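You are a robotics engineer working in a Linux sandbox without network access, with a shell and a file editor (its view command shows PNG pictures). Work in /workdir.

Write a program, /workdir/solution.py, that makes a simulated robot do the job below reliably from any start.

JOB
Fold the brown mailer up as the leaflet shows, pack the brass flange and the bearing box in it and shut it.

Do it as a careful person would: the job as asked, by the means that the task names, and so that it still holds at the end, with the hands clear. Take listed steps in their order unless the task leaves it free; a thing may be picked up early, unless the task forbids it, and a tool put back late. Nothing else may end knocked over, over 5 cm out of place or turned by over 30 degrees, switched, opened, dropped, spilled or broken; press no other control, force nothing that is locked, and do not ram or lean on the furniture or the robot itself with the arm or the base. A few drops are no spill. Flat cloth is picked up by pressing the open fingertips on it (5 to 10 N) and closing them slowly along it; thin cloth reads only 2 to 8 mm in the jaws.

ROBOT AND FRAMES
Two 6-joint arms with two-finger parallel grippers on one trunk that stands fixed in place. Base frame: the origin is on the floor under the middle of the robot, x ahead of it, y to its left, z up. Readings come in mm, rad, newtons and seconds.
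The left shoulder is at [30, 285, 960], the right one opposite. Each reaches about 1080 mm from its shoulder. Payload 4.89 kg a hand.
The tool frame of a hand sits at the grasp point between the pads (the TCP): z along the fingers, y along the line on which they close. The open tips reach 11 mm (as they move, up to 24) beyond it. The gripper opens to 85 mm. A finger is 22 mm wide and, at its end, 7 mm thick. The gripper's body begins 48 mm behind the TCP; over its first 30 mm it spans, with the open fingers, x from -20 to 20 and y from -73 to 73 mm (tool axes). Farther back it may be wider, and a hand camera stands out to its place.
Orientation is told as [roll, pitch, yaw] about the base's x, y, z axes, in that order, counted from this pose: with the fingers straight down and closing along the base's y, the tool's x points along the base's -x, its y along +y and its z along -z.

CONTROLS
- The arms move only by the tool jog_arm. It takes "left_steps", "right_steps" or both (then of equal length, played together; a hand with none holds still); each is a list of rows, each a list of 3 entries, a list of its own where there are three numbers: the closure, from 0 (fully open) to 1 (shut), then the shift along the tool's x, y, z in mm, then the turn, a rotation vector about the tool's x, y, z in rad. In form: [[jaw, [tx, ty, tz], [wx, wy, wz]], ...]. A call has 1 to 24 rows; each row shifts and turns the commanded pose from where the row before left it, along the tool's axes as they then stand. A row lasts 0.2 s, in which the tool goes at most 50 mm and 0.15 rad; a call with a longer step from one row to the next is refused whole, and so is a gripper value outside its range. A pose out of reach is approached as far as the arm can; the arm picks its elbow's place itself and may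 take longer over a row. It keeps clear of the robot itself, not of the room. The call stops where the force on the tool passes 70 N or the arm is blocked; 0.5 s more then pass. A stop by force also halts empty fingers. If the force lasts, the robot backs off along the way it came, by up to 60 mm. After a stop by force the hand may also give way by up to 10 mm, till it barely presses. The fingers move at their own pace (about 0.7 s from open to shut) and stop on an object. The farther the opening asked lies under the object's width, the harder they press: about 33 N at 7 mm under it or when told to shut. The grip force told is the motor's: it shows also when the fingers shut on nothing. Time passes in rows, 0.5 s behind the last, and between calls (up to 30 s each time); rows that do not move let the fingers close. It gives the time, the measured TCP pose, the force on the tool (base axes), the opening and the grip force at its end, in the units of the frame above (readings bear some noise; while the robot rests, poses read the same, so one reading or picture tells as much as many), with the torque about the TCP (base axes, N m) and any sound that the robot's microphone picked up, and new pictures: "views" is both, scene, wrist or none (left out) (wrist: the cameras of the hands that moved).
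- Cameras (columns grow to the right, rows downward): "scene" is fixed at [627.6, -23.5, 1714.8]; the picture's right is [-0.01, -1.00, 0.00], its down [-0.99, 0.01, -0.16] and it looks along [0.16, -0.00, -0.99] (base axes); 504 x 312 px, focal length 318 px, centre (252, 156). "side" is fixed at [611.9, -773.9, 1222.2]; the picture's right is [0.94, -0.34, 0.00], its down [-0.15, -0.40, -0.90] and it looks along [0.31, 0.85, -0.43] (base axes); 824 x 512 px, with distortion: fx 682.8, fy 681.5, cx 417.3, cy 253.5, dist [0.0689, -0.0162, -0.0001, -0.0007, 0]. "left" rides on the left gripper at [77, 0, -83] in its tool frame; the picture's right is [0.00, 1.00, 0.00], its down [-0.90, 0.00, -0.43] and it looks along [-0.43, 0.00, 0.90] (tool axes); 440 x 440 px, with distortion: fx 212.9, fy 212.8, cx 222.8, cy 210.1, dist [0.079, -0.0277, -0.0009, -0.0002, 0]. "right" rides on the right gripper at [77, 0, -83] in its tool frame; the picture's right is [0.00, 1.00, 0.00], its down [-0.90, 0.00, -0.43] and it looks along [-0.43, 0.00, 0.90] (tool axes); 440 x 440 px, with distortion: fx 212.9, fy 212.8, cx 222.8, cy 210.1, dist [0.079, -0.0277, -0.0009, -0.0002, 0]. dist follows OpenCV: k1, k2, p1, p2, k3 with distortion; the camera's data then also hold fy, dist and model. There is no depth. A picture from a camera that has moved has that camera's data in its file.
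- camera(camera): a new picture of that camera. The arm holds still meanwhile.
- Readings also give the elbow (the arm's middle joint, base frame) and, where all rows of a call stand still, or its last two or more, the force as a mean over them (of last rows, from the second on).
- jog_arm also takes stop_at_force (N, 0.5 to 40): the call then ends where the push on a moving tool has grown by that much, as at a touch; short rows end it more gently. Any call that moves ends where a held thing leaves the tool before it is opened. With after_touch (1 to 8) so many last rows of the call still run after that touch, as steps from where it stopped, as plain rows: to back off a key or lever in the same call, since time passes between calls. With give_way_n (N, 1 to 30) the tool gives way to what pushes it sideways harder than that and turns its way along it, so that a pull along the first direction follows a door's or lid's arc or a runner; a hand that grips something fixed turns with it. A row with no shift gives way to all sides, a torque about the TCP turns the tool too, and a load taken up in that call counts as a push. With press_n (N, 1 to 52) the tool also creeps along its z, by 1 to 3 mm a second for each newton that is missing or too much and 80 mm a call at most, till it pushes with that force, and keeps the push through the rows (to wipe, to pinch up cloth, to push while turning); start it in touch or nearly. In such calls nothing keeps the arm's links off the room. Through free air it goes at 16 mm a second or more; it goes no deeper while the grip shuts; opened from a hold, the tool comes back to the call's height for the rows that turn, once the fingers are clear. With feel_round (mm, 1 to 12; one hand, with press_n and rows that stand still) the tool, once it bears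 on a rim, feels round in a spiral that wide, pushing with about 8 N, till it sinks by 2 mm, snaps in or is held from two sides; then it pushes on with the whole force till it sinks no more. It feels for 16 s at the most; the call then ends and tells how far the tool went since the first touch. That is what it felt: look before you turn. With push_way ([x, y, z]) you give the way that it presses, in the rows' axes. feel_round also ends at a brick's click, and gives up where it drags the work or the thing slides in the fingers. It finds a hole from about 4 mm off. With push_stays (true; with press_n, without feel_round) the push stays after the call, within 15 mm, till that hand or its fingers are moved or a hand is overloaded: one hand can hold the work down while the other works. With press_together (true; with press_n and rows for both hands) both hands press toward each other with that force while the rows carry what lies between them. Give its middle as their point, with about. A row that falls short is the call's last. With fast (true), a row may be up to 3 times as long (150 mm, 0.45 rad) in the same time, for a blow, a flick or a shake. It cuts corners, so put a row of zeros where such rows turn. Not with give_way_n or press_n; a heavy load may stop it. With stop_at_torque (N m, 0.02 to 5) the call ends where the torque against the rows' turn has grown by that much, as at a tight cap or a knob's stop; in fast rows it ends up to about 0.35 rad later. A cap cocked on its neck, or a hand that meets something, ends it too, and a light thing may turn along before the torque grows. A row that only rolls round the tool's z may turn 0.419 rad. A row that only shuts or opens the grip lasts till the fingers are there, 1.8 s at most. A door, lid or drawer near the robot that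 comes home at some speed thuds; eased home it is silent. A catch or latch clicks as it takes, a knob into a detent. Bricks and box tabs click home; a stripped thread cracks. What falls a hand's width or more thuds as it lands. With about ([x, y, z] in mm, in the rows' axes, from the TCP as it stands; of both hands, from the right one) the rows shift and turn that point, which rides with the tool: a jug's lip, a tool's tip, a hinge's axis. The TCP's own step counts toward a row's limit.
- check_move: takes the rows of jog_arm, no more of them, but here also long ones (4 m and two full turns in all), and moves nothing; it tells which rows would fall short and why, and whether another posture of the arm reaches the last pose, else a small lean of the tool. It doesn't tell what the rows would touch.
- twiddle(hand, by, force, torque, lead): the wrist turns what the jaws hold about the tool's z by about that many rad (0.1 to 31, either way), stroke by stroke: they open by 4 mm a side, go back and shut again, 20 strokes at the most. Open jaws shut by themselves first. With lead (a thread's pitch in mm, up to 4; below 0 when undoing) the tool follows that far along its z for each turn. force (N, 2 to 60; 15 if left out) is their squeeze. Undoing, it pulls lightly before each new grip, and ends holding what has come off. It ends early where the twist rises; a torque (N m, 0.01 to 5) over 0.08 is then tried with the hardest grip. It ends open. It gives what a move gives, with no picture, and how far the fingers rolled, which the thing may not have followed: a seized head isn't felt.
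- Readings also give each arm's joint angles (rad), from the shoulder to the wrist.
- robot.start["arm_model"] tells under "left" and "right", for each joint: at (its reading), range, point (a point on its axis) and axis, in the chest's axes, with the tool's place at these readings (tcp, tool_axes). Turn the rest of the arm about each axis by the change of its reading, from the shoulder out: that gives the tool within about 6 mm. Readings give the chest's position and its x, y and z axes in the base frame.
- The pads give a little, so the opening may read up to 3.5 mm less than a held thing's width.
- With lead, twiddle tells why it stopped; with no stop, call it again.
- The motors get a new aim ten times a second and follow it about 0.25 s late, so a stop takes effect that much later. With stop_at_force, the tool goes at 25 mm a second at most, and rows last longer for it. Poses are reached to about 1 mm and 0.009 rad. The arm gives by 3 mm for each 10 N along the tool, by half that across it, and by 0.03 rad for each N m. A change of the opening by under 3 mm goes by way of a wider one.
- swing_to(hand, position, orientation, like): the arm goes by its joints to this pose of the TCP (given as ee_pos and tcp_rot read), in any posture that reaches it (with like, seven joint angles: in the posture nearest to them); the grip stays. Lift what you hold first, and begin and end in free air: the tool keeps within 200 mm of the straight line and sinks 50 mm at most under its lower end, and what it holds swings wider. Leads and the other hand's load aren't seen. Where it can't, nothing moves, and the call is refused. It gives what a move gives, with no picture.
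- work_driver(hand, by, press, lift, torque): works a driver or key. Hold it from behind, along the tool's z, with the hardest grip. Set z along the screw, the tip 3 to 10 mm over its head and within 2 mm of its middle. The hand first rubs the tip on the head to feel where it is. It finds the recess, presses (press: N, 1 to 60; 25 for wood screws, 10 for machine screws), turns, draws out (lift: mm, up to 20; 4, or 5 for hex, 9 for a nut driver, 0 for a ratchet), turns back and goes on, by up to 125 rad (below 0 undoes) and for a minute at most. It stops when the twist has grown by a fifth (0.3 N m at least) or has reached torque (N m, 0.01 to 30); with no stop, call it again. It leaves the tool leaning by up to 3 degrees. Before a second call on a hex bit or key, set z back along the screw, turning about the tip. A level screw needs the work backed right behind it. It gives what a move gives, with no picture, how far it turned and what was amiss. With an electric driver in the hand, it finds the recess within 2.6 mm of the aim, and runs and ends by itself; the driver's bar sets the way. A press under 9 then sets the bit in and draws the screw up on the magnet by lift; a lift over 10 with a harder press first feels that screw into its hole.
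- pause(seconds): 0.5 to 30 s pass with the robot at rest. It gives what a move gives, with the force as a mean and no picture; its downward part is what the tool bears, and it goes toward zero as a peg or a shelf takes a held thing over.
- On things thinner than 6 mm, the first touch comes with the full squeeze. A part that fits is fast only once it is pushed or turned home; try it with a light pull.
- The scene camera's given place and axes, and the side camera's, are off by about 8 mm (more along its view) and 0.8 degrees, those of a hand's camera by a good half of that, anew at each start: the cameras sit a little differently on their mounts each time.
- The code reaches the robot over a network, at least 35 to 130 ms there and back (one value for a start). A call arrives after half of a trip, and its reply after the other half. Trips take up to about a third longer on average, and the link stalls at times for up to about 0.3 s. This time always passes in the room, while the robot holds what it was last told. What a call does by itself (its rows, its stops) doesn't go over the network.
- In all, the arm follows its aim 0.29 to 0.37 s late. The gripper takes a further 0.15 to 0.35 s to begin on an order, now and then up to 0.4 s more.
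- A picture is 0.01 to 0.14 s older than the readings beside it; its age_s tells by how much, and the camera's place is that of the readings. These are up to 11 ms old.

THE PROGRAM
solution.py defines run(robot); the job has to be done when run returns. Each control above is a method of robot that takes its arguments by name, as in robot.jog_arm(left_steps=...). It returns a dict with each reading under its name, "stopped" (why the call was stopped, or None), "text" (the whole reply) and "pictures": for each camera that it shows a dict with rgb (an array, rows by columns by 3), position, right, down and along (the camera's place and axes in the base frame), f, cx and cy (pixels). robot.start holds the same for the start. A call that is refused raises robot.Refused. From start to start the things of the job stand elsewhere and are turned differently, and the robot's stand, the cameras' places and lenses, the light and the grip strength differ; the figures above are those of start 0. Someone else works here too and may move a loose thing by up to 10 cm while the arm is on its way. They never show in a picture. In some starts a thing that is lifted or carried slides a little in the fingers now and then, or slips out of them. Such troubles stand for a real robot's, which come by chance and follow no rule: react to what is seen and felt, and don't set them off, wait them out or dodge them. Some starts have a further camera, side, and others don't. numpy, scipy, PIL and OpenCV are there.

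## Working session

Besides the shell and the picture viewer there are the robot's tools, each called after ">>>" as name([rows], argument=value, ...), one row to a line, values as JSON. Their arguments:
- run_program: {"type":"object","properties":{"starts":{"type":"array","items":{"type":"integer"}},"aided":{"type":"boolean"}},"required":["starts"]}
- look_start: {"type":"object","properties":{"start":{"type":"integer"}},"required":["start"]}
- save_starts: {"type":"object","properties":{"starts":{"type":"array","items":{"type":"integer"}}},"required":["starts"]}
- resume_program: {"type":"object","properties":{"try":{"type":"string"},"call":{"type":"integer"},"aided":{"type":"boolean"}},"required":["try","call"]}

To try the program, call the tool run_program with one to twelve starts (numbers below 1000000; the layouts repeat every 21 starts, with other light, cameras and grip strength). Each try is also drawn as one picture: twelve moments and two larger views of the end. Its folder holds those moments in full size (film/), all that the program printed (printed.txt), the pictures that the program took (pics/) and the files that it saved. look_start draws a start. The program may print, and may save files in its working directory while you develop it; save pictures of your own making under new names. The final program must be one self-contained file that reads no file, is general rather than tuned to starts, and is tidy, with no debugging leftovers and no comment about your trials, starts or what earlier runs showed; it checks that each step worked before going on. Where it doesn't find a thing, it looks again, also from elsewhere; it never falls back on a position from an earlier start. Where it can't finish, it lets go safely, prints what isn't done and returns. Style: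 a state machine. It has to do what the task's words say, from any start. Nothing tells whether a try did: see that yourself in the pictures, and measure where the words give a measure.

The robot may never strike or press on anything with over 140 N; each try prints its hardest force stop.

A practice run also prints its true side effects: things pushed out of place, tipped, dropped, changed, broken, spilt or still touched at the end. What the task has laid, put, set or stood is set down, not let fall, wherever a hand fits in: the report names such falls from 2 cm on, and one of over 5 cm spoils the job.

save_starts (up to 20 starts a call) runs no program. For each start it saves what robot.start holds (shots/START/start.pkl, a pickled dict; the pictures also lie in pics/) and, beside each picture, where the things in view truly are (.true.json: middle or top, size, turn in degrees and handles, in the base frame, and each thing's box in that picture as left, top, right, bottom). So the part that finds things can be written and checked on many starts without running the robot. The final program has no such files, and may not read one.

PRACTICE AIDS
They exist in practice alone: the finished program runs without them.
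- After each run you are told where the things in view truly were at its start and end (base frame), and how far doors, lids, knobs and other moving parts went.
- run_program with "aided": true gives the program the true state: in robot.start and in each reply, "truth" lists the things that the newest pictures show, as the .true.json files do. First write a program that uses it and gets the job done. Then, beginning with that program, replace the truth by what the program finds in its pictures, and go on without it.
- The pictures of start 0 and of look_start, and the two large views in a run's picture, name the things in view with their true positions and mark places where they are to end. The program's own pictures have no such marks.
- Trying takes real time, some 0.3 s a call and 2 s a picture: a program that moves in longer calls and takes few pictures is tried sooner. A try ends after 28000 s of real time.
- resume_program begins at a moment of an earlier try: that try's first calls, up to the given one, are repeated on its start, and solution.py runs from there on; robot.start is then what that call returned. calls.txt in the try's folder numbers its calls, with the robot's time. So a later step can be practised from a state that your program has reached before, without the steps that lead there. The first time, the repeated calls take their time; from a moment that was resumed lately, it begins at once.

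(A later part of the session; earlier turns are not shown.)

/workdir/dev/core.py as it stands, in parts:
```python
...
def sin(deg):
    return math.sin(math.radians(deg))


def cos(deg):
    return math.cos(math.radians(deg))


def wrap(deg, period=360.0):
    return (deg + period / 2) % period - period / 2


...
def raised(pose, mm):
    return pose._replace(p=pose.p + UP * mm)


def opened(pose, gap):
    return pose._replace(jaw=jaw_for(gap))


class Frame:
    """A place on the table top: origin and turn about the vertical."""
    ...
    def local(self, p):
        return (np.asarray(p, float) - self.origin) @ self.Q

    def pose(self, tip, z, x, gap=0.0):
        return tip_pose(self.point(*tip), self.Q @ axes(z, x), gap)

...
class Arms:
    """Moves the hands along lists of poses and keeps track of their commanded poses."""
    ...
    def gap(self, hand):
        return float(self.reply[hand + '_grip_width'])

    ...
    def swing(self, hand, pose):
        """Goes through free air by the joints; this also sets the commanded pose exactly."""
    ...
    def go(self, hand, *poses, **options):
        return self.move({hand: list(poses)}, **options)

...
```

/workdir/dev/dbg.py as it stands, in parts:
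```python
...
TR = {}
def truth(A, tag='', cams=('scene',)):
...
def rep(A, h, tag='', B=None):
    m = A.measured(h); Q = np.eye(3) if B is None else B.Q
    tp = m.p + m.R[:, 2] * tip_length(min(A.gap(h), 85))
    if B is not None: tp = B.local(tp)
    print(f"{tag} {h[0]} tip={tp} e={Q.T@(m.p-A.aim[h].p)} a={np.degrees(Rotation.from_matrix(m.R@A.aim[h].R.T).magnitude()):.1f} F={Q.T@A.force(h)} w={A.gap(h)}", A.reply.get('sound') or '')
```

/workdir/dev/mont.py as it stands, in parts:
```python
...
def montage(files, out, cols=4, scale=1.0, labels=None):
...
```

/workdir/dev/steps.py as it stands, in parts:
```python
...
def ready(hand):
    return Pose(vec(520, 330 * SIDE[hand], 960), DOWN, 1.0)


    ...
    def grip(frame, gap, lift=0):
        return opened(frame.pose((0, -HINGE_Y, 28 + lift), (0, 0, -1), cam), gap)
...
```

```bash
cd /workdir && cat dev/dbg.py dev/steps.py
```

```text
# ---- dev only
np.set_printoptions(suppress=True, precision=1)
TR = {}
def truth(A, tag='', cams=('scene',)):
    seen = {}
    for c in cams:
        r = A.robot.camera(camera=c)
        for t in r.get('truth', []): seen[t['name'].replace('brown mailer', '').strip()] = t
    TR.update(seen)
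    m = seen.get('')
    ab = lambda n: ''.join(w[0] for w in n.split()) + ('g' if n.endswith('wing') else '')
    print(' ', tag, f"t={A.reply['clock']:.0f}", (m['centre'], m['yaw'], m['tilt']) if m else None, ' '.join(f"{ab(n)}={t['now']:.0f}" for n, t in sorted(seen.items()) if 'now' in t and abs(t['now']) > 1))
    m = TR['']
    return Frame(m['centre'][0], m['centre'][1], m['yaw'])
def rep(A, h, tag='', B=None):
    m = A.measured(h); Q = np.eye(3) if B is None else B.Q
    tp = m.p + m.R[:, 2] * tip_length(min(A.gap(h), 85))
    if B is not None: tp = B.local(tp)
    print(f"{tag} {h[0]} tip={tp} e={Q.T@(m.p-A.aim[h].p)} a={np.degrees(Rotation.from_matrix(m.R@A.aim[h].R.T).magnitude()):.1f} F={Q.T@A.force(h)} w={A.gap(h)}", A.reply.get('sound') or '')

# ---------------------------------------------------------------- the mailer

HINGE_Y, HINGE_Z = 54.1, 1.5


def ready(hand):
    return Pose(vec(520, 330 * SIDE[hand], 960), DOWN, 1.0)


OUTLINE = [(0, -113), (85, -113), (109, -109.5), (134.5, -95.5), (134.5, -55.5), (154, -55.5), (211, -48.5), (211, 48.5),
           (154, 55.5), (134.5, 55.5), (134.5, 95.5), (109, 109.5), (78, 114), (106, 129), (126, 160), (126, 195), (77, 213),
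           (75, 250), (57, 270), (0, 270)]
OUTLINE = np.array(OUTLINE + [(-x, y) for x, y in OUTLINE[::-1]], np.float32)
PRESS_SPOTS = np.array([(x, y, 0) for x in range(-190, 191, 10) for y in range(-90, 251, 10)
                        if cv2.pointPolygonTest(OUTLINE, (x, y), True) >= 22], float)
MIDDLE = vec(0, 50, 0)


def in_reach(hand, tips, z):
    wrists = np.asarray(tips) - 290 * unit(z)
    return np.hypot(wrists[..., 0] - 60, wrists[..., 1] - 420 * SIDE[hand]) < 880


def plan_drag(box, shift, spin, edge, lean):
    """Fingertip paths, as far apart as can be, that shift and turn the blank so. The fingers slip, so they go farther."""
    ks = np.linspace(-0.5, 0.5, 7)
    tips = np.stack([box.point(*MIDDLE) + shift * (0.5 + k / 0.8)
                     + (PRESS_SPOTS - MIDDLE) @ turn(UP, box.yaw + spin * (0.5 + k / 0.78)).T for k in ks], 1)
    on_table = (tips[..., 0] > edge + 20).all(1)
    left, right = (tips[on_table & in_reach(h, tips, lean[h]).all(1)] for h in HANDS)
    if not len(left) or not len(right):
        return 0, None
    between = left[:, None, [0, -1]] - right[None, :, [0, -1]]
    span = np.linalg.norm(between[:, :, 0], axis=-1)
    span[(between[..., 1] < np.maximum(130, 0.9 * np.abs(between[..., 0]))).any(-1)] = 0
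    i, j = np.unravel_index(np.argmax(span), span.shape)
    return span[i, j], {'left': left[i], 'right': right[j]}


def drag_stroke(arms, box, goal, edge):
    """One stroke of two fingertips pressed on the flat blank, toward the goal."""
    spin = wrap(goal.yaw - box.yaw)
    target = goal.point(*MIDDLE)
    if abs(spin) > 12:
        target[0] = max(target[0], edge + 105)
    shift = target - box.point(*MIDDLE)
    shift *= min(1.0, 90 / max(np.linalg.norm(shift), 1e-6))
    spin = float(np.clip(spin, -46, 46))
    lean = {h: vec(0.3, -0.2 * SIDE[h], -1) for h in HANDS}
    for share, least in ((1, 260), (0.6, 240), (0.3, 200), (0, 130)):
        span, path = plan_drag(box, shift, spin * share, edge, lean)
        if span >= least:
            break
    else:
        raise Trouble('the blank is out of reach')
    print('drag', shift, spin * share, span, box.local(path['left'][3]), box.local(path['right'][3]))

    def run(points, **options):
        arms.move({h: [tip_pose(path[h][k] + UP * z, axes(lean[h], (-1, 0, 0))) for k, z in points] for h in HANDS},
                  **options)
    run([(0, 80), (0, 16)])
    run([(0, -3)], step=7)
    run([(k, -3) for k in range(1, 7)], step=20)
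    run([(-1, 16), (-1, 80)])


TIP_HULL = np.array([(sx * x, sy * y, z) for sx in (-1, 1) for sy in (-1, 1)
                     for x, y, z in ((7, 7, 0), (10, 8, -1.2), (11, 13, -6))], float)


def touching(box, point, normal, z, x):
    """The shut fingertip laid against the face that has this outward normal at this point."""
    R = axes(z, x)
    stand_off = np.max(TIP_HULL @ R.T @ -np.asarray(normal))
    return box.pose(np.asarray(point) + stand_off * np.asarray(normal), z, x)


def hold_down(arms, hand, box, spot, z, x, way):
    """Presses the floor of the mailer on the table with the shut fingertip, which comes by the points in way."""
    touch = touching(box, (*spot, 3), UP, z, x)
    way = [box.pose(p, z, x) for p in way] + [raised(touch, 8)]
    arms.go(hand, opened(arms.aim[hand], 0))
    arms.swing(hand, way[0])
    press(arms, hand, way)
    rep(arms, hand, 'hold', box)
    return way


def press(arms, hand, way):
    arms.go(hand, *way)
    arms.go(hand, backed(raised(way[-1], -18), -2), step=5, rest=1)
    aside = arms.force(hand) * (1, 1, 0)
    arms.go(hand, arms.aim[hand]._replace(p=arms.aim[hand].p + 0.2 * aside), rest=1)


def release(arms, hand, way):
    arms.go(hand, way[-1], step=7)
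    arms.go(hand, *way[::-1])


def raise_wall(arms, box, wall, top=163):
    """Folds up the front (wall = -1) or back (+1) wall, whose near end lies beyond the table's edge."""
    end = -1 if box.Q[0, 0] > 0 else 1
    worker, holder = box.hand_at(0, wall, 0), box.hand_at(0, -wall, 0)
    if wall > 0:
        hold = hold_down(arms, holder, box, (-5 * end, -26), (0, sin(50), -cos(50)), (end, 0, 0),
                         [(-5 * end, -110, 100), (-5 * end, -45, 30)])
        length, x = 216, 60
        spiral = [(a, 196) for a in range(0, 90, 8)] + [(90, 50)]
    else:
        hold = hold_down(arms, holder, box, (-35 * end, 24), (0, sin(14), -cos(14)), (0, -1, 0),
                         [(230 * end, 150, 170), (230 * end, -20, 130), (-35 * end, -10, 90), (-35 * end, 18, 30)])
        length, x, spiral = 59, 64, [(a, 44) for a in range(0, 90, 15)]
    z, cam = (-0.15 * end, -wall * sin(48), -cos(48)), (end, 0, 0)

    def at(angle, r, x=x):
        along, outward = vec(0, wall * cos(angle), sin(angle)), vec(0, wall * sin(angle), -cos(angle))
        return touching(box, vec(end * x, wall * HINGE_Y, HINGE_Z) + r * along + 1.5 * outward, outward, z, cam)

    def arc(a, b, r, x=x):
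        return [at(t, r, x) for t in np.linspace(a, b, int(abs(b - a) / 8) + 2)]
    beside = box.pose((end * x, wall * (HINGE_Y + length + 18), -36), z, cam)
    under = box.pose((end * x, wall * (HINGE_Y + length - 15), -36), z, cam)
    arms.go(worker, opened(arms.aim[worker], 0))
    arms.swing(worker, raised(beside, 180))
    arms.go(worker, raised(beside, 52))
    if arms.go(worker, beside, step=5, stop_at_force=12):
        raise Trouble('the finger met the table')
    arms.go(worker, under, step=20)
    rep(arms, worker, 'under', box)
    arms.go(worker, *[at(a, r) for a, r in spiral], step=20)
    rep(arms, worker, 'up', box); truth(arms, 'up', ('side',))
    r, first = spiral[-1][1], 90
    if wall > 0:
        r, first = 46, 45
        arms.go(worker, *arc(90, 128, r), *arc(128, first, r), at(first, r, -62))
        x = -62
        release(arms, holder, hold)
        truth(arms, 'half', ('side',))
        hold = hold_down(arms, holder, box, (-104 * end, -94), (0, sin(50), -cos(50)), (end, 0, 0), [(-104 * end, -140, 70)])
    arms.go(worker, *arc(first, top, r, x), rest=2)
    arms.reply = arms.robot.pause(seconds=6)
    rep(arms, worker, 'over', box); truth(arms, 'over', ('side',))
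    arms.go(worker, *arc(top, 75, r, x), backed(at(75, r, x), 30), raised(backed(at(75, r, x), 130), 20), step=25)
    truth(arms, 'free', ('side',))
    release(arms, holder, hold)
    for h in (worker, holder):
        arms.swing(h, ready(h))


def pinch_and_place(arms, box, goal):
    hand = box.hand_at(0, -1, 0)
    cam = (-1 if box.Q[0, 0] > 0 else 1, 0, 0)

    def grip(frame, gap, lift=0):
        return opened(frame.pose((0, -HINGE_Y, 28 + lift), (0, 0, -1), cam), gap)
    arms.go(hand, opened(arms.aim[hand], 44))
    arms.swing(hand, grip(box, 44, 130))
    arms.go(hand, grip(box, 44), step=25)
    arms.grip(hand, 0)
    rep(arms, hand, 'pinch', box)
    spin = wrap(goal.yaw - box.yaw)
    way = [Frame(*(box.origin + (goal.origin - box.origin) * k)[:2], box.yaw + spin * k) for k in np.linspace(0, 1, 16)]
    arms.go(hand, *[grip(f, 0, 2) for f in way], grip(goal, 0), rest=1)
    arms.grip(hand, 30)
    arms.go(hand, grip(goal, 30, 130), step=30)
    arms.swing(hand, ready(hand))


EAR_X, SIDE_X, WALL_TOP = 84.8, 88.2, 62.0


def hold_floor(arms, box, end):
    """Holds the mailer down with the hand that is not at this end."""
    return hold_down(arms, box.hand_at(-end, 0, 0), box, (-27 * end, 4), (end * sin(8), sin(8), -1), (-end * cos(50), -sin(50), 0),
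                     [(-70 * end, -40, 170), (-34 * end, -4, 70)])


def fold_ears(arms, box, end, top=146):
    """Folds in the two ears at one end (end = sign of X)."""
    worker, holder = box.hand_at(end, 0, 0), box.hand_at(-end, 0, 0)
    hold = hold_floor(arms, box, end)
    z, cam = (-end * sin(55), 0, -cos(55)), (0, -1, 0)
    arms.go(worker, opened(arms.aim[worker], 0))
    for wall in (1, -1):
        def at(angle):
            along, outward = vec(end * cos(angle), -wall * sin(angle), 0), vec(end * sin(angle), wall * cos(angle), 0)
            return touching(box, vec(end * EAR_X, wall * (HINGE_Y + 2), 22) + 31 * along + 1.5 * outward, outward, z, cam)
        first = at(-42)
        outside = first._replace(p=first.p + box.Q @ vec(end * 55, wall * 5, 8))
        if wall > 0:
            arms.swing(worker, raised(backed(outside, 40), 110))
        arms.go(worker, backed(outside, 30), outside, first, step=30)
        arms.go(worker, *[at(a) for a in np.linspace(-42, top, 16)[1:]], rest=2)
        arms.reply = arms.robot.pause(seconds=5)
        arms.go(worker, *[at(a) for a in np.linspace(top, 65, 6)], backed(at(65), 75), step=30)
        truth(arms, 'free', ('side',))
    arms.go(worker, raised(arms.aim[worker], 100))
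    release(arms, holder, hold)
    for h in (worker, holder):
        arms.swing(h, ready(h))


def true_up_walls(arms, box, end):
    """Pushes the front and back walls upright: leaning out, they lift the ears into the side wall's way."""
    worker = box.hand_at(end, 0, 0)
    for wall in (-1, 1):
        z, cam = (-end * sin(55), -0.35 * wall, -cos(55)), (0, -1, 0)

        def at(angle):
            along, outward = vec(0, wall * cos(angle), sin(angle)), vec(0, wall * sin(angle), -cos(angle))
            return touching(box, vec(end * 70, wall * HINGE_Y, HINGE_Z) + 36 * along + 1.5 * outward, outward, z, cam)
        if wall < 0:
            arms.swing(worker, raised(backed(at(62), 120), 60))
        arms.go(worker, backed(at(62), 110), at(62), step=30)
        arms.go(worker, at(80), at(88), at(94), step=6, rest=2)
        rep(arms, worker, 'nudge', box)
        arms.go(worker, at(65), step=10)
        arms.go(worker, backed(at(65), 110), step=30)
    truth(arms, 'nudged', ('side',))


def fold_side(arms, box, end, nudge):
    """Raises the side wall at one end and rolls its inner half over, into the slots."""
    worker, holder = box.hand_at(end, 0, 0), box.hand_at(-end, 0, 0)
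    hold = hold_floor(arms, box, end)
    arms.go(worker, opened(arms.aim[worker], 0))
    z, cam, y = (-end * sin(48), 0.15, -cos(48)), (0, -1, 0), -37
    beside = box.pose((end * 232, y, -36), z, cam)
    if nudge:
        true_up_walls(arms, box, end)
        arms.go(worker, raised(beside, 130))
    else:
        arms.swing(worker, raised(beside, 180))

    def at(angle, r, y=y):
        along, outward = vec(end * cos(angle), 0, sin(angle)), vec(end * sin(angle), 0, -cos(angle))
        return touching(box, vec(end * SIDE_X, y, HINGE_Z) + r * along + 1.5 * outward, outward, z, cam)

    def astride(tilt, x, height, gap):
        inward = vec(-end * cos(tilt), 0, sin(tilt))
        return box.pose(vec(end * x, -3, height) + inward * gap / 2, (-end * sin(tilt), 0.08, -cos(tilt)), cam, gap)
    arms.go(worker, raised(beside, 52))
    if arms.go(worker, beside, step=5, stop_at_force=12):
        raise Trouble('the finger met the table')
    arms.go(worker, box.pose((end * 197, y, -36), z, cam), step=20)
    rep(arms, worker, 'under', box)
    arms.go(worker, *[at(a, 105 - a / 6) for a in range(0, 61, 10)], at(72, 88, y / 2), at(72, 78, -3), step=20)
    truth(arms, 'up', ('side',))
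    arms.grip(worker, 52)
    arms.go(worker, *[astride(*p, 52) for p in ((60, 104, 54), (60, 90, 52), (45, 90, 48), (30, 90, 42), (18, 90, 35), (8, 90, 28))],
            step=10, twist=0.08)
    truth(arms, 'rolled', ('side',))
    for p in ((6, 90, 22, 40), (3, 90, 14, 28)):
        arms.go(worker, astride(*p), step=10, twist=0.08, rest=2)
        truth(arms, 'roll', ('side',))
    arms.go(worker, astride(0, 91, 11, 28), step=10)
    for gap, x, h in ((18, 81, 12), (4, 84.8, 14), (9, 84.8, 11), (12, 84.8, 9)):
        arms.go(worker, astride(0, x + gap / 2, h, gap), step=10, twist=0.08, rest=4)
        rep(arms, worker, f'pinch {gap}', box); truth(arms, 'pinch', ('side',))
    arms.go(worker, astride(0, 98, 12, 26), rest=2)
    truth(arms, 'open', ('side',))
    arms.go(worker, astride(0, 98, 80, 26), step=25)

    def top(height):
        return box.pose((end * EAR_X, 0, height), (0, 0.08, -1), cam)
    arms.go(worker, top(80), rest=2)
    arms.go(worker, top(WALL_TOP + 5), top(WALL_TOP - 11), step=5, rest=2)
    rep(arms, worker, 'top', box); truth(arms, 'top', ('side',))
    arms.go(worker, top(WALL_TOP + 8), step=7)
    arms.go(worker, top(170))
    release(arms, holder, hold)
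    for h in (worker, holder):
        arms.swing(h, ready(h))
```

```bash
cd /workdir && cat dev/m1.py dev/m3.py dev/m4.py dev/m5.py; tail -70 runs/031_start8/calls.txt | cut -c1-200
```

```text
def run(robot):
    A = Arms(robot)
    edge = lambda y: 583
    for h in HANDS: A.swing(h, Pose(vec(600, 200 * SIDE[h], 900), DOWN, 0))
    goal = Frame(edge(0) + 32, -20, 0)
    for i in range(10):
        B = truth(A, 'drag')
        if abs(wrap(B.yaw - goal.yaw)) < 2.5 and abs(B.origin[0] - goal.origin[0]) < 5 and abs(B.origin[1] - goal.origin[1]) < 40: break
        drag_stroke(A, B, goal, 583)
    else: return
    for h in HANDS: A.swing(h, ready(h))
    B = truth(A, 'ready')
    raise_wall(A, B, 1)
    B = truth(A, 'back')
    raise_wall(A, B, -1)
    B = truth(A, 'front')
    pinch_and_place(A, B, Frame(edge(0) + 22, 0, -90))
    B = truth(A, 'A', ('scene', 'left', 'right'))

def run(robot):
    A = Arms(robot)
    for h in HANDS: A.swing(h, ready(h))
    B = truth(A, 'ready')
    raise_wall(A, B, 1)
    B = truth(A, 'back')
    if TR['back wall']['now'] < 75: return
    raise_wall(A, B, -1)
    B = truth(A, 'front')
    if TR['front wall']['now'] < 75: return
    pinch_and_place(A, B, Frame(583 + 20, 0, -90))
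    B = truth(A, 'A', ('scene', 'side'))
    fold_ears(A, B, 1)
    B = truth(A, 'A', ('scene', 'side'))
    fold_ears(A, B, -1)
    B = truth(A, 'A', ('scene', 'side'))

def run(robot):
    A = Arms(robot)
    B = truth(A, 'A', ('scene', 'side'))
    fold_side(A, B, 1, True)
    B = truth(A, 'A', ('scene', 'side'))
    if TR['right outer wall']['now'] < 85: return
    fold_side(A, B, -1, False)
    B = truth(A, 'A', ('scene', 'side'))

def shift_box(arms, box, goal):
    pinch_and_place(arms, box, goal)

def run(robot):
    A = Arms(robot)
    B = truth(A, 'A')
    hand = 'right'
    def grip(frame, gap, lift=0):
        return opened(frame.pose((0, -HINGE_Y - 2, 28 + lift), (0, 0, -1), (1, 0, 0)), gap)
    goal = Frame(583 + 60, 0, -90)
    A.go(hand, opened(A.aim[hand], 30))
    A.swing(hand, grip(B, 30, 130))
    A.go(hand, grip(B, 30), step=25)
    A.grip(hand, 0)
    A.go(hand, grip(B, 0, 1), grip(goal, 0, 1), grip(goal, 0), step=15, rest=1)
    A.grip(hand, 24)
    A.go(hand, grip(goal, 24, 130), step=30)
    A.swing(hand, ready(hand))
    B = truth(A, 'moved')
    # bearing box
    hand = 'left'
    t = TR['bearing box']; I = Frame(*t['centre'][:2], wrap(t['yaw'] + 90, 90) - 90)
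    z, cam = (0, sin(15), -cos(15)), (0, -1, 0)
    at = lambda F, x, h, gap: opened(F.pose((x, 0, h), z, cam, 56), gap)
    A.go(hand, opened(A.aim[hand], 80))
    A.swing(hand, at(I, 0, 110, 80)); robot.camera(camera=hand)
    A.go(hand, at(I, 0, 7, 80), step=25)
    A.grip(hand, 45, 3)
    A.go(hand, at(I, 0, 120, 45), step=25, rest=3); rep(A, hand, 'lifted'); print(A.reply['left_mean force']); robot.camera(camera=hand)
    A.go(hand, at(B, -60, 130, 45), at(B, -10, 110, 45)); robot.camera(camera=hand)
    A.go(hand, at(B, -10, 20, 45), step=25)
    print(A.go(hand, at(B, -10, 6, 45), step=3, stop_at_force=4)); rep(A, hand, 'down', B)
    A.grip(hand, 62, 3)
    A.go(hand, at(B, -10, 50, 62), step=15)
    B = truth(A, 'set', ('scene', 'left')); print(B.local(TR['bearing box']['centre']))
    at = lambda x, h: B.pose((x, 0, h), z, cam)
    A.go(hand, at(20, 50), rest=3)
    A.go(hand, at(38, 40), at(38, 9), step=15)
    A.go(hand, at(7, 9), step=5); rep(A, hand, 'push', B)
    A.go(hand, at(12, 9), at(12, 130), step=25)
    A.swing(hand, ready(hand))
    B = truth(A, 'pushed', ('scene', 'left')); print(B.local(TR['bearing box']['centre']))
    hand = 'right'
    t = TR['brass flange']; I = Frame(*t['centre'][:2], -90)
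    at = lambda F, x, h, gap: opened(F.pose((x, 0, h), z, cam, 30), gap)
    A.go(hand, opened(A.aim[hand], 60))
    A.swing(hand, at(I, 0, 110, 60)); robot.camera(camera=hand)
    A.go(hand, at(I, 0, 45, 60), step=25); robot.camera(camera=hand)
    print(A.go(hand, at(I, 0, 5, 50), step=3, stop_at_force=4)); rep(A, hand, 'disc', I)
    h = I.local(A.measured(hand).p)[2] - tip_length(30) * cos(15) + 2.5
    A.go(hand, at(I, 0, h, 50))
    A.grip(hand, 0, 3); rep(A, hand, 'hub', I)
    A.go(hand, at(I, 0, 120, 0), step=25, rest=3); rep(A, hand, 'lifted'); print(A.reply['right_mean force']); robot.camera(camera=hand)
    g = A.gap(hand)
    A.go(hand, at(B, 70, 130, 0), at(B, 27, 110, 0)); robot.camera(camera=hand)
    A.go(hand, at(B, 27, h + 14, 0), step=25)
    print(A.go(hand, at(B, 27, h - 1, 0), step=3, stop_at_force=4)); rep(A, hand, 'down', B)
    A.grip(hand, g + 6, 3)
    A.go(hand, raised(A.aim[hand], 120), step=25); robot.camera(camera=hand)
    A.swing(hand, ready(hand))
    B = truth(A, 'packed', ('scene', 'side')); print(B.local(TR['bearing box']['centre']), B.local(TR['brass flange']['centre']))
225 401.6 s jog_arm
226 401.7 s camera
227 404.4 s jog_arm
228 404.5 s camera
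229 406.9 s jog_arm
230 407.0 s camera
231 408.4 s jog_arm
232 408.6 s camera
233 410.9 s jog_arm
234 412.2 s jog_arm
235 414.8 s jog_arm
236 414.9 s camera
237 416.3 s jog_arm
238 417.7 s jog_arm
239 419.1 s jog_arm
240 421.0 s jog_arm
241 422.5 s swing_to
242 424.0 s swing_to
243 424.1 s camera
244 425.7 s jog_arm
245 427.9 s swing_to
246 429.9 s jog_arm
247 431.8 s jog_arm
248 434.0 s jog_arm
249 436.0 s jog_arm
250 437.8 s jog_arm
251 439.9 s swing_to
252 440.0 s camera
253 442.7 s jog_arm
254 444.7 s swing_to
255 444.8 s camera
256 446.6 s jog_arm
257 448.8 s jog_arm
258 451.1 s jog_arm
259 451.3 s camera
260 454.0 s jog_arm
261 454.1 s camera
262 455.7 s jog_arm
263 457.5 s jog_arm
264 459.5 s jog_arm
265 460.9 s jog_arm
266 461.0 s camera
267 461.1 s camera
268 463.7 s jog_arm
269 464.7 s jog_arm
270 466.9 s jog_arm
271 468.9 s jog_arm
272 470.9 s swing_to
273 471.0 s camera
274 471.1 s camera
275 472.8 s jog_arm
276 474.4 s swing_to
277 474.5 s camera
278 475.9 s jog_arm
279 476.0 s camera
280 479.7 s jog_arm
281 480.7 s jog_arm
282 482.9 s jog_arm
283 485.2 s jog_arm
284 485.3 s camera
285 486.9 s jog_arm
286 487.0 s camera
287 488.6 s jog_arm
288 490.4 s jog_arm
289 492.3 s jog_arm
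290 494.1 s jog_arm
291 494.2 s camera
292 495.8 s swing_to
293 495.9 s camera
294 496.0 s camera
```

```bash
cd /workdir && cat runs/031_start8/printed.txt | cut -c1-220 | tail -30; ls runs/031_start8/pics | tail -30; cat dev/mont.py dev/ortho.py
```

```text
  A t=424 ([597.0, 0.0, 741.0], -90.0, 0) lbe=89 lfe=89 liw=87 low=90 lwt=92 rbe=89 rfe=89 riw=88 row=90 rwt=92
  moved t=440 ([640.0, 0.0, 741.0], -90.0, 0) lbe=89 lfe=90 liw=87 low=90 lwt=92 rbe=89 rfe=90 riw=88 row=90 rwt=92
lifted l tip=[900.6 258.7 859.5] e=[-0.5  0.7 -0.5] a=0.2 F=[-0.1 -0.4 -1.7] w=56.0 
[-0.22, -0.11, -1.25]
False
down l tip=[-11.3  -0.3   5.4] e=[-1.3 -0.2 -0.6] a=0.2 F=[-0.3  0.8 -0.6] w=56.0 
  set t=461 ([609.0, -213.0, 79.0], -94.0, 124) 
[-226.5   13.2    9. ]
push l tip=[-12.6  -0.5  51.9] e=[-19.7  -0.5  42.9] a=0.1 F=[-0.3  0.4 -0.1] w=0.0 
  pushed t=471 ([609.0, -213.0, 79.0], -94.0, 124) 
[-226.5   13.2    9. ]
STOP stopped in row 14 (right hand): the force on the tool changed by as much as was asked; the commanded pose now lies on the row's line, as far along as the tool got
True
disc r tip=[-0.1 -0.1  9.9] e=[0. 0. 0.] a=0.0 F=[ 0.5 -0.  -0.1] w=49.9 
hub r tip=[-0.5 -0.6 12.5] e=[-0.5 -0.5  2.5] a=0.2 F=[-0.6 -0.5  4.6] w=31.9 
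lifted r tip=[ 670.7 -282.3  860.1] e=[ 0.8 -1.3 -0.1] a=0.2 F=[-1.5 -0.1 -1.1] w=31.9 
[-0.2, 0.27, -1.99]
STOP stopped in row 5 (right hand): the force on the tool changed by as much as was asked; the commanded pose now lies on the row's line, as far along as the tool got
True
down r tip=[27.9 -0.1 12.7] e=[0. 0. 0.] a=0.0 F=[ 0.5 -0.6 -2.2] w=31.9 
  packed t=496 ([609.0, -213.0, 79.0], -94.0, 124) 
[-226.5   13.2    9. ] [27.9  2.   8. ]
296_scene.json
296_scene.png
299_left.json
299_left.png
303_left.json
303_left.png
305_left.json
305_left.png
310_scene.json
310_scene.png
311_left.json
311_left.png
317_scene.json
317_scene.png
318_left.json
318_left.png
321_right.json
321_right.png
323_right.json
323_right.png
328_right.json
328_right.png
330_right.json
330_right.png
335_right.json
335_right.png
337_scene.json
337_scene.png
338_side.json
338_side.png
import sys, cv2, numpy as np
def montage(files, out, cols=4, scale=1.0, labels=None):
    ims=[]
    for i,f in enumerate(files):
        im=cv2.imread(f) if isinstance(f,str) else f
        if scale!=1: im=cv2.resize(im,None,fx=scale,fy=scale,interpolation=cv2.INTER_AREA if scale<1 else cv2.INTER_CUBIC)
        im=im.copy()
        lab=labels[i] if labels else (f.split('/')[-1] if isinstance(f,str) else str(i))
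        cv2.putText(im,str(lab),(4,16),0,0.5,(0,255,255),1)
        ims.append(im)
    H=max(i.shape[0] for i in ims);W=max(i.shape[1] for i in ims)
    rows=(len(ims)+cols-1)//cols
    o=np.zeros((rows*H,cols*W,3),np.uint8)
    for k,im in enumerate(ims):
        r,c=divmod(k,cols);o[r*H:r*H+im.shape[0],c*W:c*W+im.shape[1]]=im
    cv2.imwrite(out,o)
if __name__=='__main__':
    montage(sys.argv[4:],sys.argv[1],int(sys.argv[2]),float(sys.argv[3]))
import json, cv2, numpy as np
def load(f):
    c=json.load(open(f.replace('.png','.json'))); c['rgb']=cv2.imread(f)[...,::-1]; return c
def project(c,P):
    d=P-np.array(c['position']); z=d@np.array(c['along']); x=d@np.array(c['right'])/z; y=d@np.array(c['down'])/z
    if 'dist' in c:
        k1,k2,p1,p2,k3=c['dist']; r=x*x+y*y; r=np.minimum(r,3); s=1+k1*r+k2*r*r+k3*r**3
        x,y=x*s+2*p1*x*y+p2*(r+2*x*x), y*s+p1*(r+2*y*y)+2*p2*x*y
    return np.stack([c['f']*x+c['cx'],c.get('fy',c['f'])*y+c['cy']],-1)
def ortho(c,ctr,yaw,x0,x1,y0,y1,s,z=743):
    a=np.radians(yaw); X,Y=np.meshgrid(np.arange(x0,x1,1/s),np.arange(y1,y0,-1/s))
    P=np.stack([ctr[0]+X*np.cos(a)-Y*np.sin(a),ctr[1]+X*np.sin(a)+Y*np.cos(a),X*0+z],-1)
    uv=project(c,P).astype(np.float32)
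    im=cv2.remap(np.ascontiguousarray(c['rgb'][...,::-1]),uv[...,0],uv[...,1],cv2.INTER_CUBIC)
    for x in range(-300,301,20):
        if x0<x<x1: cv2.line(im,(int((x-x0)*s),0),(int((x-x0)*s),10),(0,255,255)); cv2.putText(im,str(x),(int((x-x0)*s)-12,22),0,0.4,(0,255,255))
        if y0<x<y1: cv2.line(im,(0,int((y1-x)*s)),(10,int((y1-x)*s)),(0,255,255)); cv2.putText(im,str(x),(12,int((y1-x)*s)+4),0,0.4,(0,255,255))
        for y in range(-300,301,20): cv2.circle(im,(int((x-x0)*s),int((y1-y)*s)),1,(0,255,255),-1)
    return im
Horizontal forward tool needs flipped wrist (wrist1 limit 273; wrist3 +-175) => pinch-rotate dropped. Use hold + tilted finger (spiral from under tuck end / wall edge). Table edge is parallel to y. Start 8 edge x~583.
dev build: cat dev/core.py dev/dbg.py dev/steps.py dev/mN.py > solution.py ; dev/fake.py = kinematic check
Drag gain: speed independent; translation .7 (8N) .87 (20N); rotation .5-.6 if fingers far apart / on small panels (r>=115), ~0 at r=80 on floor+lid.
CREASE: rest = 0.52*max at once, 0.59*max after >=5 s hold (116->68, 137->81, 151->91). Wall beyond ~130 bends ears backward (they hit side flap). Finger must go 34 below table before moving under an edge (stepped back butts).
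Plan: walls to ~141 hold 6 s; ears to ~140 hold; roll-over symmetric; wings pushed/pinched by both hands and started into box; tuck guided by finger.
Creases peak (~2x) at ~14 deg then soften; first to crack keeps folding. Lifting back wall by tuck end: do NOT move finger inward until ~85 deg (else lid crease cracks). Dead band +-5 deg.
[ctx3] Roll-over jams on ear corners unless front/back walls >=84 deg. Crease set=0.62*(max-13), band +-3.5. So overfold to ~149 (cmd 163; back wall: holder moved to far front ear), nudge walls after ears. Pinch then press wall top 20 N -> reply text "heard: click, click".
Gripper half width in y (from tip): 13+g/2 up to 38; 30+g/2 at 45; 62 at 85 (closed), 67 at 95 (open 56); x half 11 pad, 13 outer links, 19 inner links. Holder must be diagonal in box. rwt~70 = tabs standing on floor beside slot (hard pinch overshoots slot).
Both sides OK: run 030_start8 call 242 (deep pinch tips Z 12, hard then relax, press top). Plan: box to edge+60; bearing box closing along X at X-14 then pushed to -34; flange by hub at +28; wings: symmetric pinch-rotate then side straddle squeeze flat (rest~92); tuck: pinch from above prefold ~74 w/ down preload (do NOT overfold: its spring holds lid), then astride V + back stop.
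```

View /workdir/runs/031_start8/film.png

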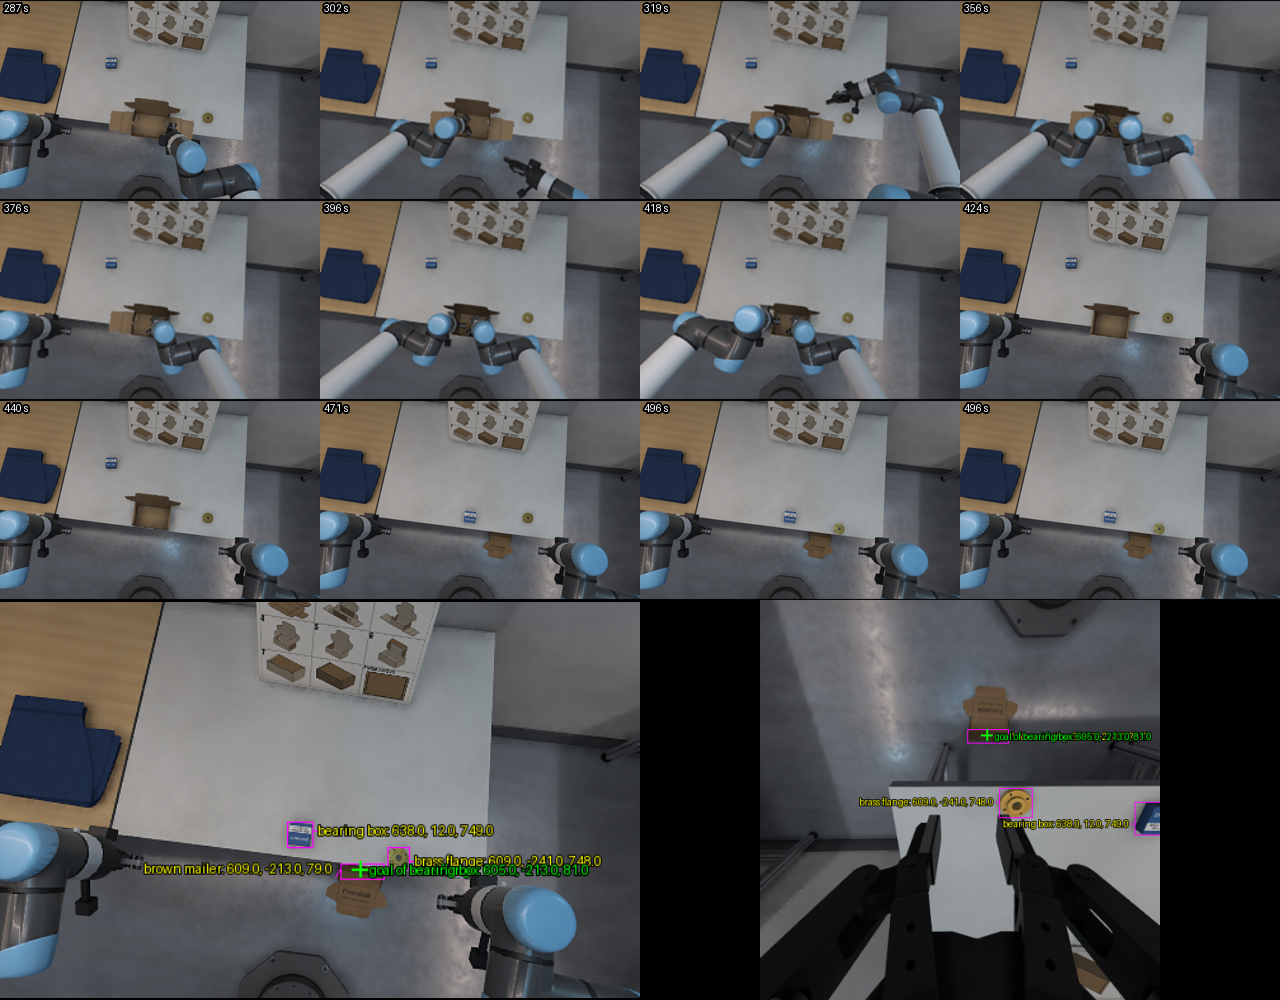

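```bash
cd /workdir && cat dev/fake.py | head -90; cat dev/t1.py
```

```text
"""kinematic stand-in robot: reports reach / joint limit / singularity trouble"""
import pickle, numpy as np, cv2
from scipy.spatial.transform import Rotation as Rot
S=pickle.load(open('/workdir/shots/0/start.pkl','rb'))
IDX=[0,1,3,4,5,6]; DOWN=np.diag([-1.,1,-1])
class Arm:
    def __init__(s,h):
        m=S['arm_model'][h]; s.at=np.array(m['at'])[IDX]; s.pt=np.array(m['point'])[IDX]+[0,0,960]; s.ax=np.array(m['axis'])[IDX]; s.ax/=np.linalg.norm(s.ax,axis=1)[:,None]
        s.rng=np.array(m['range'])[IDX]; s.tcp=np.array(m['tcp'])+[0,0,960]; s.R=np.array(m['tool_axes']).T
        u,_,v=np.linalg.svd(s.R); s.R=u@v
    def fk(s,q):
        R=np.eye(3); t=np.zeros(3); P=[];A=[]
        for i in range(6):
            P.append(R@s.pt[i]+t); A.append(R@s.ax[i])
            Ri=cv2.Rodrigues(s.ax[i]*(q[i]-s.at[i]))[0]
            t=t+R@(s.pt[i]-Ri@s.pt[i]); R=R@Ri
        return R@s.tcp+t,R@s.R,np.array(P),np.array(A)
    def ik(s,p,R,q):
        q=q.copy()
        for it in range(200):
            p1,R1,P,A=s.fk(q)
            e=np.r_[p-p1,300*Rot.from_matrix(R@R1.T).as_rotvec()]
            n=np.linalg.norm(e)
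            if n<0.1: break
            if n>60: e*=60/n
            J=np.vstack([np.cross(A,p1-P).T,300*A.T])
            q+=J.T@np.linalg.solve(J@J.T+100*np.eye(6),e)
        return q,n
class Fake:
    Refused=RuntimeError
    def __init__(s):
        s.arm={h:Arm(h) for h in('left','right')}; s.q={h:s.arm[h].at.copy() for h in s.arm}
        s.pose={h:s.arm[h].fk(s.q[h])[:2] for h in s.arm}; s.jaw={h:0 for h in s.arm}; s.t=0; s.log=[]; s.reset(); s.start=s.rep()
    def reset(s): s.Q={h:[] for h in s.arm}; s.bad=0
    def report(s,tag):
        o=tag+f' t={s.t:.0f}'
        for h in s.arm:
            if s.Q[h]:
                Q=np.degrees(s.Q[h]); r=np.degrees(s.arm[h].rng); m=np.minimum(Q-r[:,0],r[:,1]-Q).min(0)
                o+=f' | {h[0]} '+' '.join(f'{a:.0f}..{b:.0f}'+('!' if c<8 else '') for a,b,c in zip(Q.min(0),Q.max(0),m))
        print(o,'UNREACHED' if s.bad else ''); s.reset()
    def rep(s):
        r={'stopped':None,'clock':s.t,'text':'','pictures':{}}
        for h in s.arm:
            p,R=s.pose[h]; r[h+'_ee_pos']=list(p); r[h+'_tcp_rot']=list(Rot.from_matrix(R@DOWN.T).as_euler('xyz')); r[h+'_grip_width']=85*(1-s.jaw[h]); r[h+'_contact_force']=[0,0,0]
            r[h+'_joint angles']=list(np.insert(s.q[h],2,0))
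        return r
    def to(s,h,p,R):
        q,n=s.arm[h].ik(p,R,s.q[h]); s.q[h]=q; s.pose[h]=(p,R); s.Q[h].append(q); s.bad+=n>1
    def jog_arm(s,left_steps=None,right_steps=None,**k):
        rows={'left':left_steps,'right':right_steps}; n=len(left_steps or right_steps); assert n<=24
        for i in range(n):
            for h in rows:
                if rows[h]:
                    j,t,w=rows[h][i]; assert np.linalg.norm(t)<=50 and np.linalg.norm(w)<=.15 and 0<=j<=1,(t,w)
                    p,R=s.pose[h]; s.to(h,p+R@t,R@Rot.from_rotvec(w).as_matrix()); s.jaw[h]=j
            s.log.append({h:(*s.pose[h],s.jaw[h]) for h in rows})
        s.t+=.2*n+.6; return s.rep()
    def swing_to(s,hand,position,orientation,like=None):
        s.to(hand,np.array(position),Rot.from_euler('xyz',orientation).as_matrix()@DOWN); s.t+=2; return s.rep()
    def camera(s,camera): return s.rep()
    def pause(s,seconds): return s.rep()
import sys; sys.path.insert(0,'/workdir/dev')
from fake import Fake
exec(open('/workdir/dev/core.py').read()+open('/workdir/dev/steps.py').read())
rep=truth=lambda *a,**k:None
for ex in (550,690):
  for yaw in (0,180):
    F=Fake(); A=Arms(F); B=Frame(ex+32,-20*cos(yaw),yaw)
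    for w in (1,-1):
        raise_wall(A,B,w); F.report(f'{ex} {yaw} wall {w}')
    pinch_and_place(A,B,Frame(ex+22,0,-90)); F.report('turn')
    fold_ears(A,Frame(ex+22,0,-90),1); F.report('ears')
```

```bash
cd /workdir
cat > dev/m5.py <<'E'

def run(robot):
    A = Arms(robot)
    B = truth(A, 'moved')
    hand = 'left'
    t = TR['bearing box']; I = Frame(*t['centre'][:2], wrap(t['yaw'] + 90, 90) - 90)
    z, cam = (0, sin(15), -cos(15)), (0, -1, 0)
    at = lambda F, x, h, gap, y=0: opened(F.pose((x, y, h), z, cam, 56), gap)
    A.go(hand, opened(A.aim[hand], 80))
    A.go(hand, raised(A.aim[hand], 40))
    A.swing(hand, at(I, 0, 200, 80))
    A.go(hand, at(I, 0, 60, 80))
    A.go(hand, at(I, 0, 7, 80), step=25)
    A.grip(hand, 45, 3)
    A.go(hand, at(I, 0, 60, 45), at(I, 0, 250, 45), at(B, -10, 250, 45, -30), at(B, -10, 110, 45, -10), at(B, -10, 70, 45, 2))
    A.go(hand, at(B, -10, 20, 45, 4), step=25)
    print(A.go(hand, at(B, -10, 6, 45, 4), step=3, stop_at_force=4)); rep(A, hand, 'down', B)
    A.grip(hand, 62, 3)
    A.go(hand, at(B, -10, 50, 62, 4), step=15)
    B = truth(A, 'set', ('scene', 'left')); print(B.local(TR['bearing box']['centre']))
    at = lambda x, h, y=4: B.pose((x, y, h), z, cam)
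    A.go(hand, at(20, 50), rest=3)
    A.go(hand, at(33, 40), at(33, 10), step=15)
    A.go(hand, at(4, 10), step=5); rep(A, hand, 'push', B)
    A.go(hand, at(12, 10), at(12, 70), at(12, 130, -40), at(-100, 200, -100), step=25)
    A.swing(hand, ready(hand))
    B = truth(A, 'pushed', ('scene', 'left')); print(B.local(TR['bearing box']['centre']))
    hand = 'right'
    t = TR['brass flange']; I = Frame(*t['centre'][:2], -90)
    at = lambda F, x, h, gap, y=0: opened(F.pose((x, y, h), z, cam, 30), gap)
    A.go(hand, opened(A.aim[hand], 60))
    A.swing(hand, at(I, 0, 200, 60))
    A.go(hand, at(I, 0, 45, 60))
    h = 12
    A.go(hand, at(I, 0, h, 50), step=15)
    A.grip(hand, 0, 3); rep(A, hand, 'hub', I)
    g = A.gap(hand)
    A.go(hand, at(I, 0, 60, 0), at(I, 0, 250, 0), at(B, 27, 250, 0, -30), at(B, 27, 110, 0, -10), at(B, 27, 70, 0, 2))
    A.go(hand, at(B, 27, h + 14, 0, 4), step=25)
    print(A.go(hand, at(B, 27, h - 1, 0, 4), step=3, stop_at_force=4)); rep(A, hand, 'down', B)
    A.grip(hand, g + 6, 3)
    A.go(hand, at(B, 27, 70, g + 6, 4), at(B, 27, 130, g + 6, -40), at(B, 100, 200, g + 6, -100), step=25)
    A.swing(hand, ready(hand))
    B = truth(A, 'packed', ('scene', 'side')); print(B.local(TR['bearing box']['centre']), B.local(TR['brass flange']['centre']))
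E
cat dev/core.py dev/dbg.py dev/steps.py dev/m5.py > solution.py
```

```text
(no output)
```

>>> resume_program(try="031_start8", call=251, aided=true)

```text
start 8: the program ran to its end; ended at 497 s after 35 calls; force stops 0; side effects: none; picture: runs/032_start8/film.png
truly, at the start (base frame, mm): brown mailer middle [761.0, -11.0, 741.0], turned -74.0 degrees; brass flange middle [670.0, -281.0, 748.0], turned 34.0 degrees; brown mailer inside top [765.0, -9.0, 743.0], turned -74.0 degrees; bearing box middle [901.0, 258.0, 749.0], turned 98.0 degrees; brown mailer left inner wall middle [710.0, 165.0, 741.0], turned to 0.0 degrees (shut 90.0, open 0.0); brown mailer left wall top middle [719.0, 134.0, 741.0], turned to 0.0 degrees (shut 90.0, open 0.0); brown mailer left outer wall middle [728.0, 103.0, 741.0], turned to -0.0 degrees (shut 90.0, open 0.0); brown mailer left front ear middle [652.0, 70.0, 741.0], turned to -0.0 degrees (shut 90.0, open 0.0); brown mailer left back ear middle [810.0, 117.0, 741.0], turned to 0.0 degrees (shut 90.0, open 0.0); brown mailer front wall middle [682.0, -34.0, 741.0], turned to 0.0 degrees (shut 90.0, open 0.0); brown mailer left lid wing middle [893.0, 131.0, 741.0], turned to 0.0 degrees (shut 90.0, open 0.0); brown mailer right front ear middle [713.0, -138.0, 741.0], turned to -0.0 degrees (shut 90.0, open 0.0); brown mailer back wall middle [842.0, 13.0, 741.0], turned to -0.0 degrees (shut 90.0, open 0.0); brown mailer right inner wall middle [813.0, -186.0, 741.0], turned to 0.0 degrees (shut 90.0, open 0.0); brown mailer right wall top middle [804.0, -155.0, 741.0], turned to 0.0 degrees (shut 90.0, open 0.0); brown mailer right outer wall middle [795.0, -124.0, 741.0], turned to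 -0.0 degrees (shut 90.0, open 0.0)
truly, at the end (base frame, mm): brown mailer middle [640.0, 1.0, 741.0], turned -90.0 degrees; brass flange middle [674.0, -283.0, 748.0], turned 32.0 degrees; brown mailer inside top [644.0, 1.0, 743.0], turned -90.0 degrees; bearing box middle [643.0, 37.0, 752.0], turned 91.0 degrees; brown mailer left lid wing middle [702.0, 100.0, 853.0], turned to 0.2 degrees (shut 90.0, open 0.0); brown mailer right lid wing middle [702.0, -98.0, 853.0], turned to 0.2 degrees (shut 90.0, open 0.0); brown mailer left wall top middle [640.0, 86.0, 800.0], turned to 92.4 degrees (shut 90.0, open 0.0); brown mailer right wall top middle [640.0, -84.0, 800.0], turned to 91.8 degrees (shut 90.0, open 0.0); brown mailer left outer wall middle [640.0, 90.0, 771.0], turned to 89.5 degrees (shut 90.0, open 0.0); brown mailer right outer wall middle [640.0, -88.0, 771.0], turned to 89.5 degrees (shut 90.0, open 0.0); brown mailer left inner wall middle [640.0, 82.0, 771.0], turned to 86.9 degrees (shut 90.0, open 0.0); brown mailer right inner wall middle [640.0, -80.0, 771.0], turned to 87.5 degrees (shut 90.0, open 0.0); brown mailer right back ear middle [673.0, -84.0, 771.0], turned to 89.4 degrees (shut 90.0, open 0.0); brown mailer tuck flap middle [706.0, 1.0, 931.0], turned to 0.8 degrees (shut 90.0, open 0.0); brown mailer front wall middle [586.0, 1.0, 771.0], turned to 89.4 degrees (shut 90.0, open 0.0); brown mailer lid middle [702.0, 1.0, 853.0], turned to 0.5 degrees (shut 90.0, open 0.0)
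truly, parts that move: brown mailer left inner wall turns from 90 (shut) to 0 (open) degrees: 0 at the start, 0 to 86.9 on the way, 86.9 at the end; brown mailer left wall top turns from 90 (shut) to 0 (open) degrees: 0 at the start, 0 to 92.4 on the way, 92.4 at the end; brown mailer left outer wall turns from 90 (shut) to 0 (open) degrees: -0 at the start, -0 to 89.5 on the way, 89.5 at the end; brown mailer left front ear turns from 90 (shut) to 0 (open) degrees: -0 at the start, -0 to 89.5 on the way, 89.5 at the end; brown mailer left back ear turns from 90 (shut) to 0 (open) degrees: 0 at the start, 0 to 89.4 on the way, 89.4 at the end; brown mailer front wall turns from 90 (shut) to 0 (open) degrees: 0 at the start, 0 to 89.4 on the way, 89.4 at the end; brown mailer left lid wing turns from 90 (shut) to 0 (open) degrees: 0 at the start, 0 to 0.2 on the way, 0.2 at the end; brown mailer right front ear turns from 90 (shut) to 0 (open) degrees: -0 at the start, -0 to 89.5 on the way, 89.5 at the end
  moved t=440 ([640.0, 0.0, 741.0], -90.0, 0) lbe=89 lfe=90 liw=87 low=90 lwt=92 rbe=89 rfe=90 riw=88 row=90 rwt=92
STOP stopped in row 5 (left hand): the force on the tool changed by as much as was asked; the commanded pose now lies on the row's line, as far along as the tool got
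True
down l tip=[-10.    3.4  10.4] e=[0. 0. 0.] a=0.0 F=[ 0.1 -0.8  0.2] w=56.2 
  set t=462 ([640.0, 0.0, 741.0], -90.0, 0) bw=86 fw=89 lbe=89 lfe=90 liw=87 low=90 lwt=92 rfe=90 riw=88 row=90 rwt=92
[-10.   3.  12.]
push l tip=[3.3 5.1 9.6] e=[-0.7  1.1 -0.4] a=0.3 F=[ 0.6 -0.8 -0.3] w=0.0 
  pushed t=473 ([640.0, 1.0, 741.0], -90.0, 0) lbe=89 lfe=90 liw=87 low=90 lwt=92 rbe=89 rfe=90 riw=88 row=90 rwt=92
[-36.   3.  12.]
hub r tip=[ 1.7 -1.3 18.9] e=[ 1.7 -1.5  7.4] a=0.2 F=[-2.  -3.8 13. ] w=0.0 
STOP stopped in row 3 (right hand): the held thing left the tool; the commanded pose is now the measured one
False
down r tip=[27.3  3.1  9.2] e=[ 0.3 -1.  -1.3] a=0.1 F=[ 0.3 -0.   0.3] w=0.0 
  packed t=496 ([640.0, 1.0, 741.0], -90.0, 0) lbe=89 lfe=90 liw=87 low=90 lwt=92 rbe=89 rfe=90 riw=88 row=90 rwt=92
[-36.   3.  12.] [284.  34.   8.]
```

```bash
cd /workdir && python3 -c "
import cv2,sys
sys.path.insert(0,'dev')
from mont import montage
ims=[]
for f,(x,y,w) in (('runs/031_start8/pics/323_right.png',(150,150,150)),('runs/031_start8/pics/328_right.png',(150,190,150))):
    im=cv2.imread(f); ims.append(cv2.resize(im[y:y+w,x:x+w],(420,420),interpolation=cv2.INTER_CUBIC))
import glob
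f=sorted(glob.glob('runs/032_start8/pics/*side.png'))[-1]
im=cv2.imread(f); ims.append(cv2.resize(im[200:480,150:430],(420,420),interpolation=cv2.INTER_CUBIC))
montage(ims,'view/a.png',3)
"
```

```text
(no output)
```

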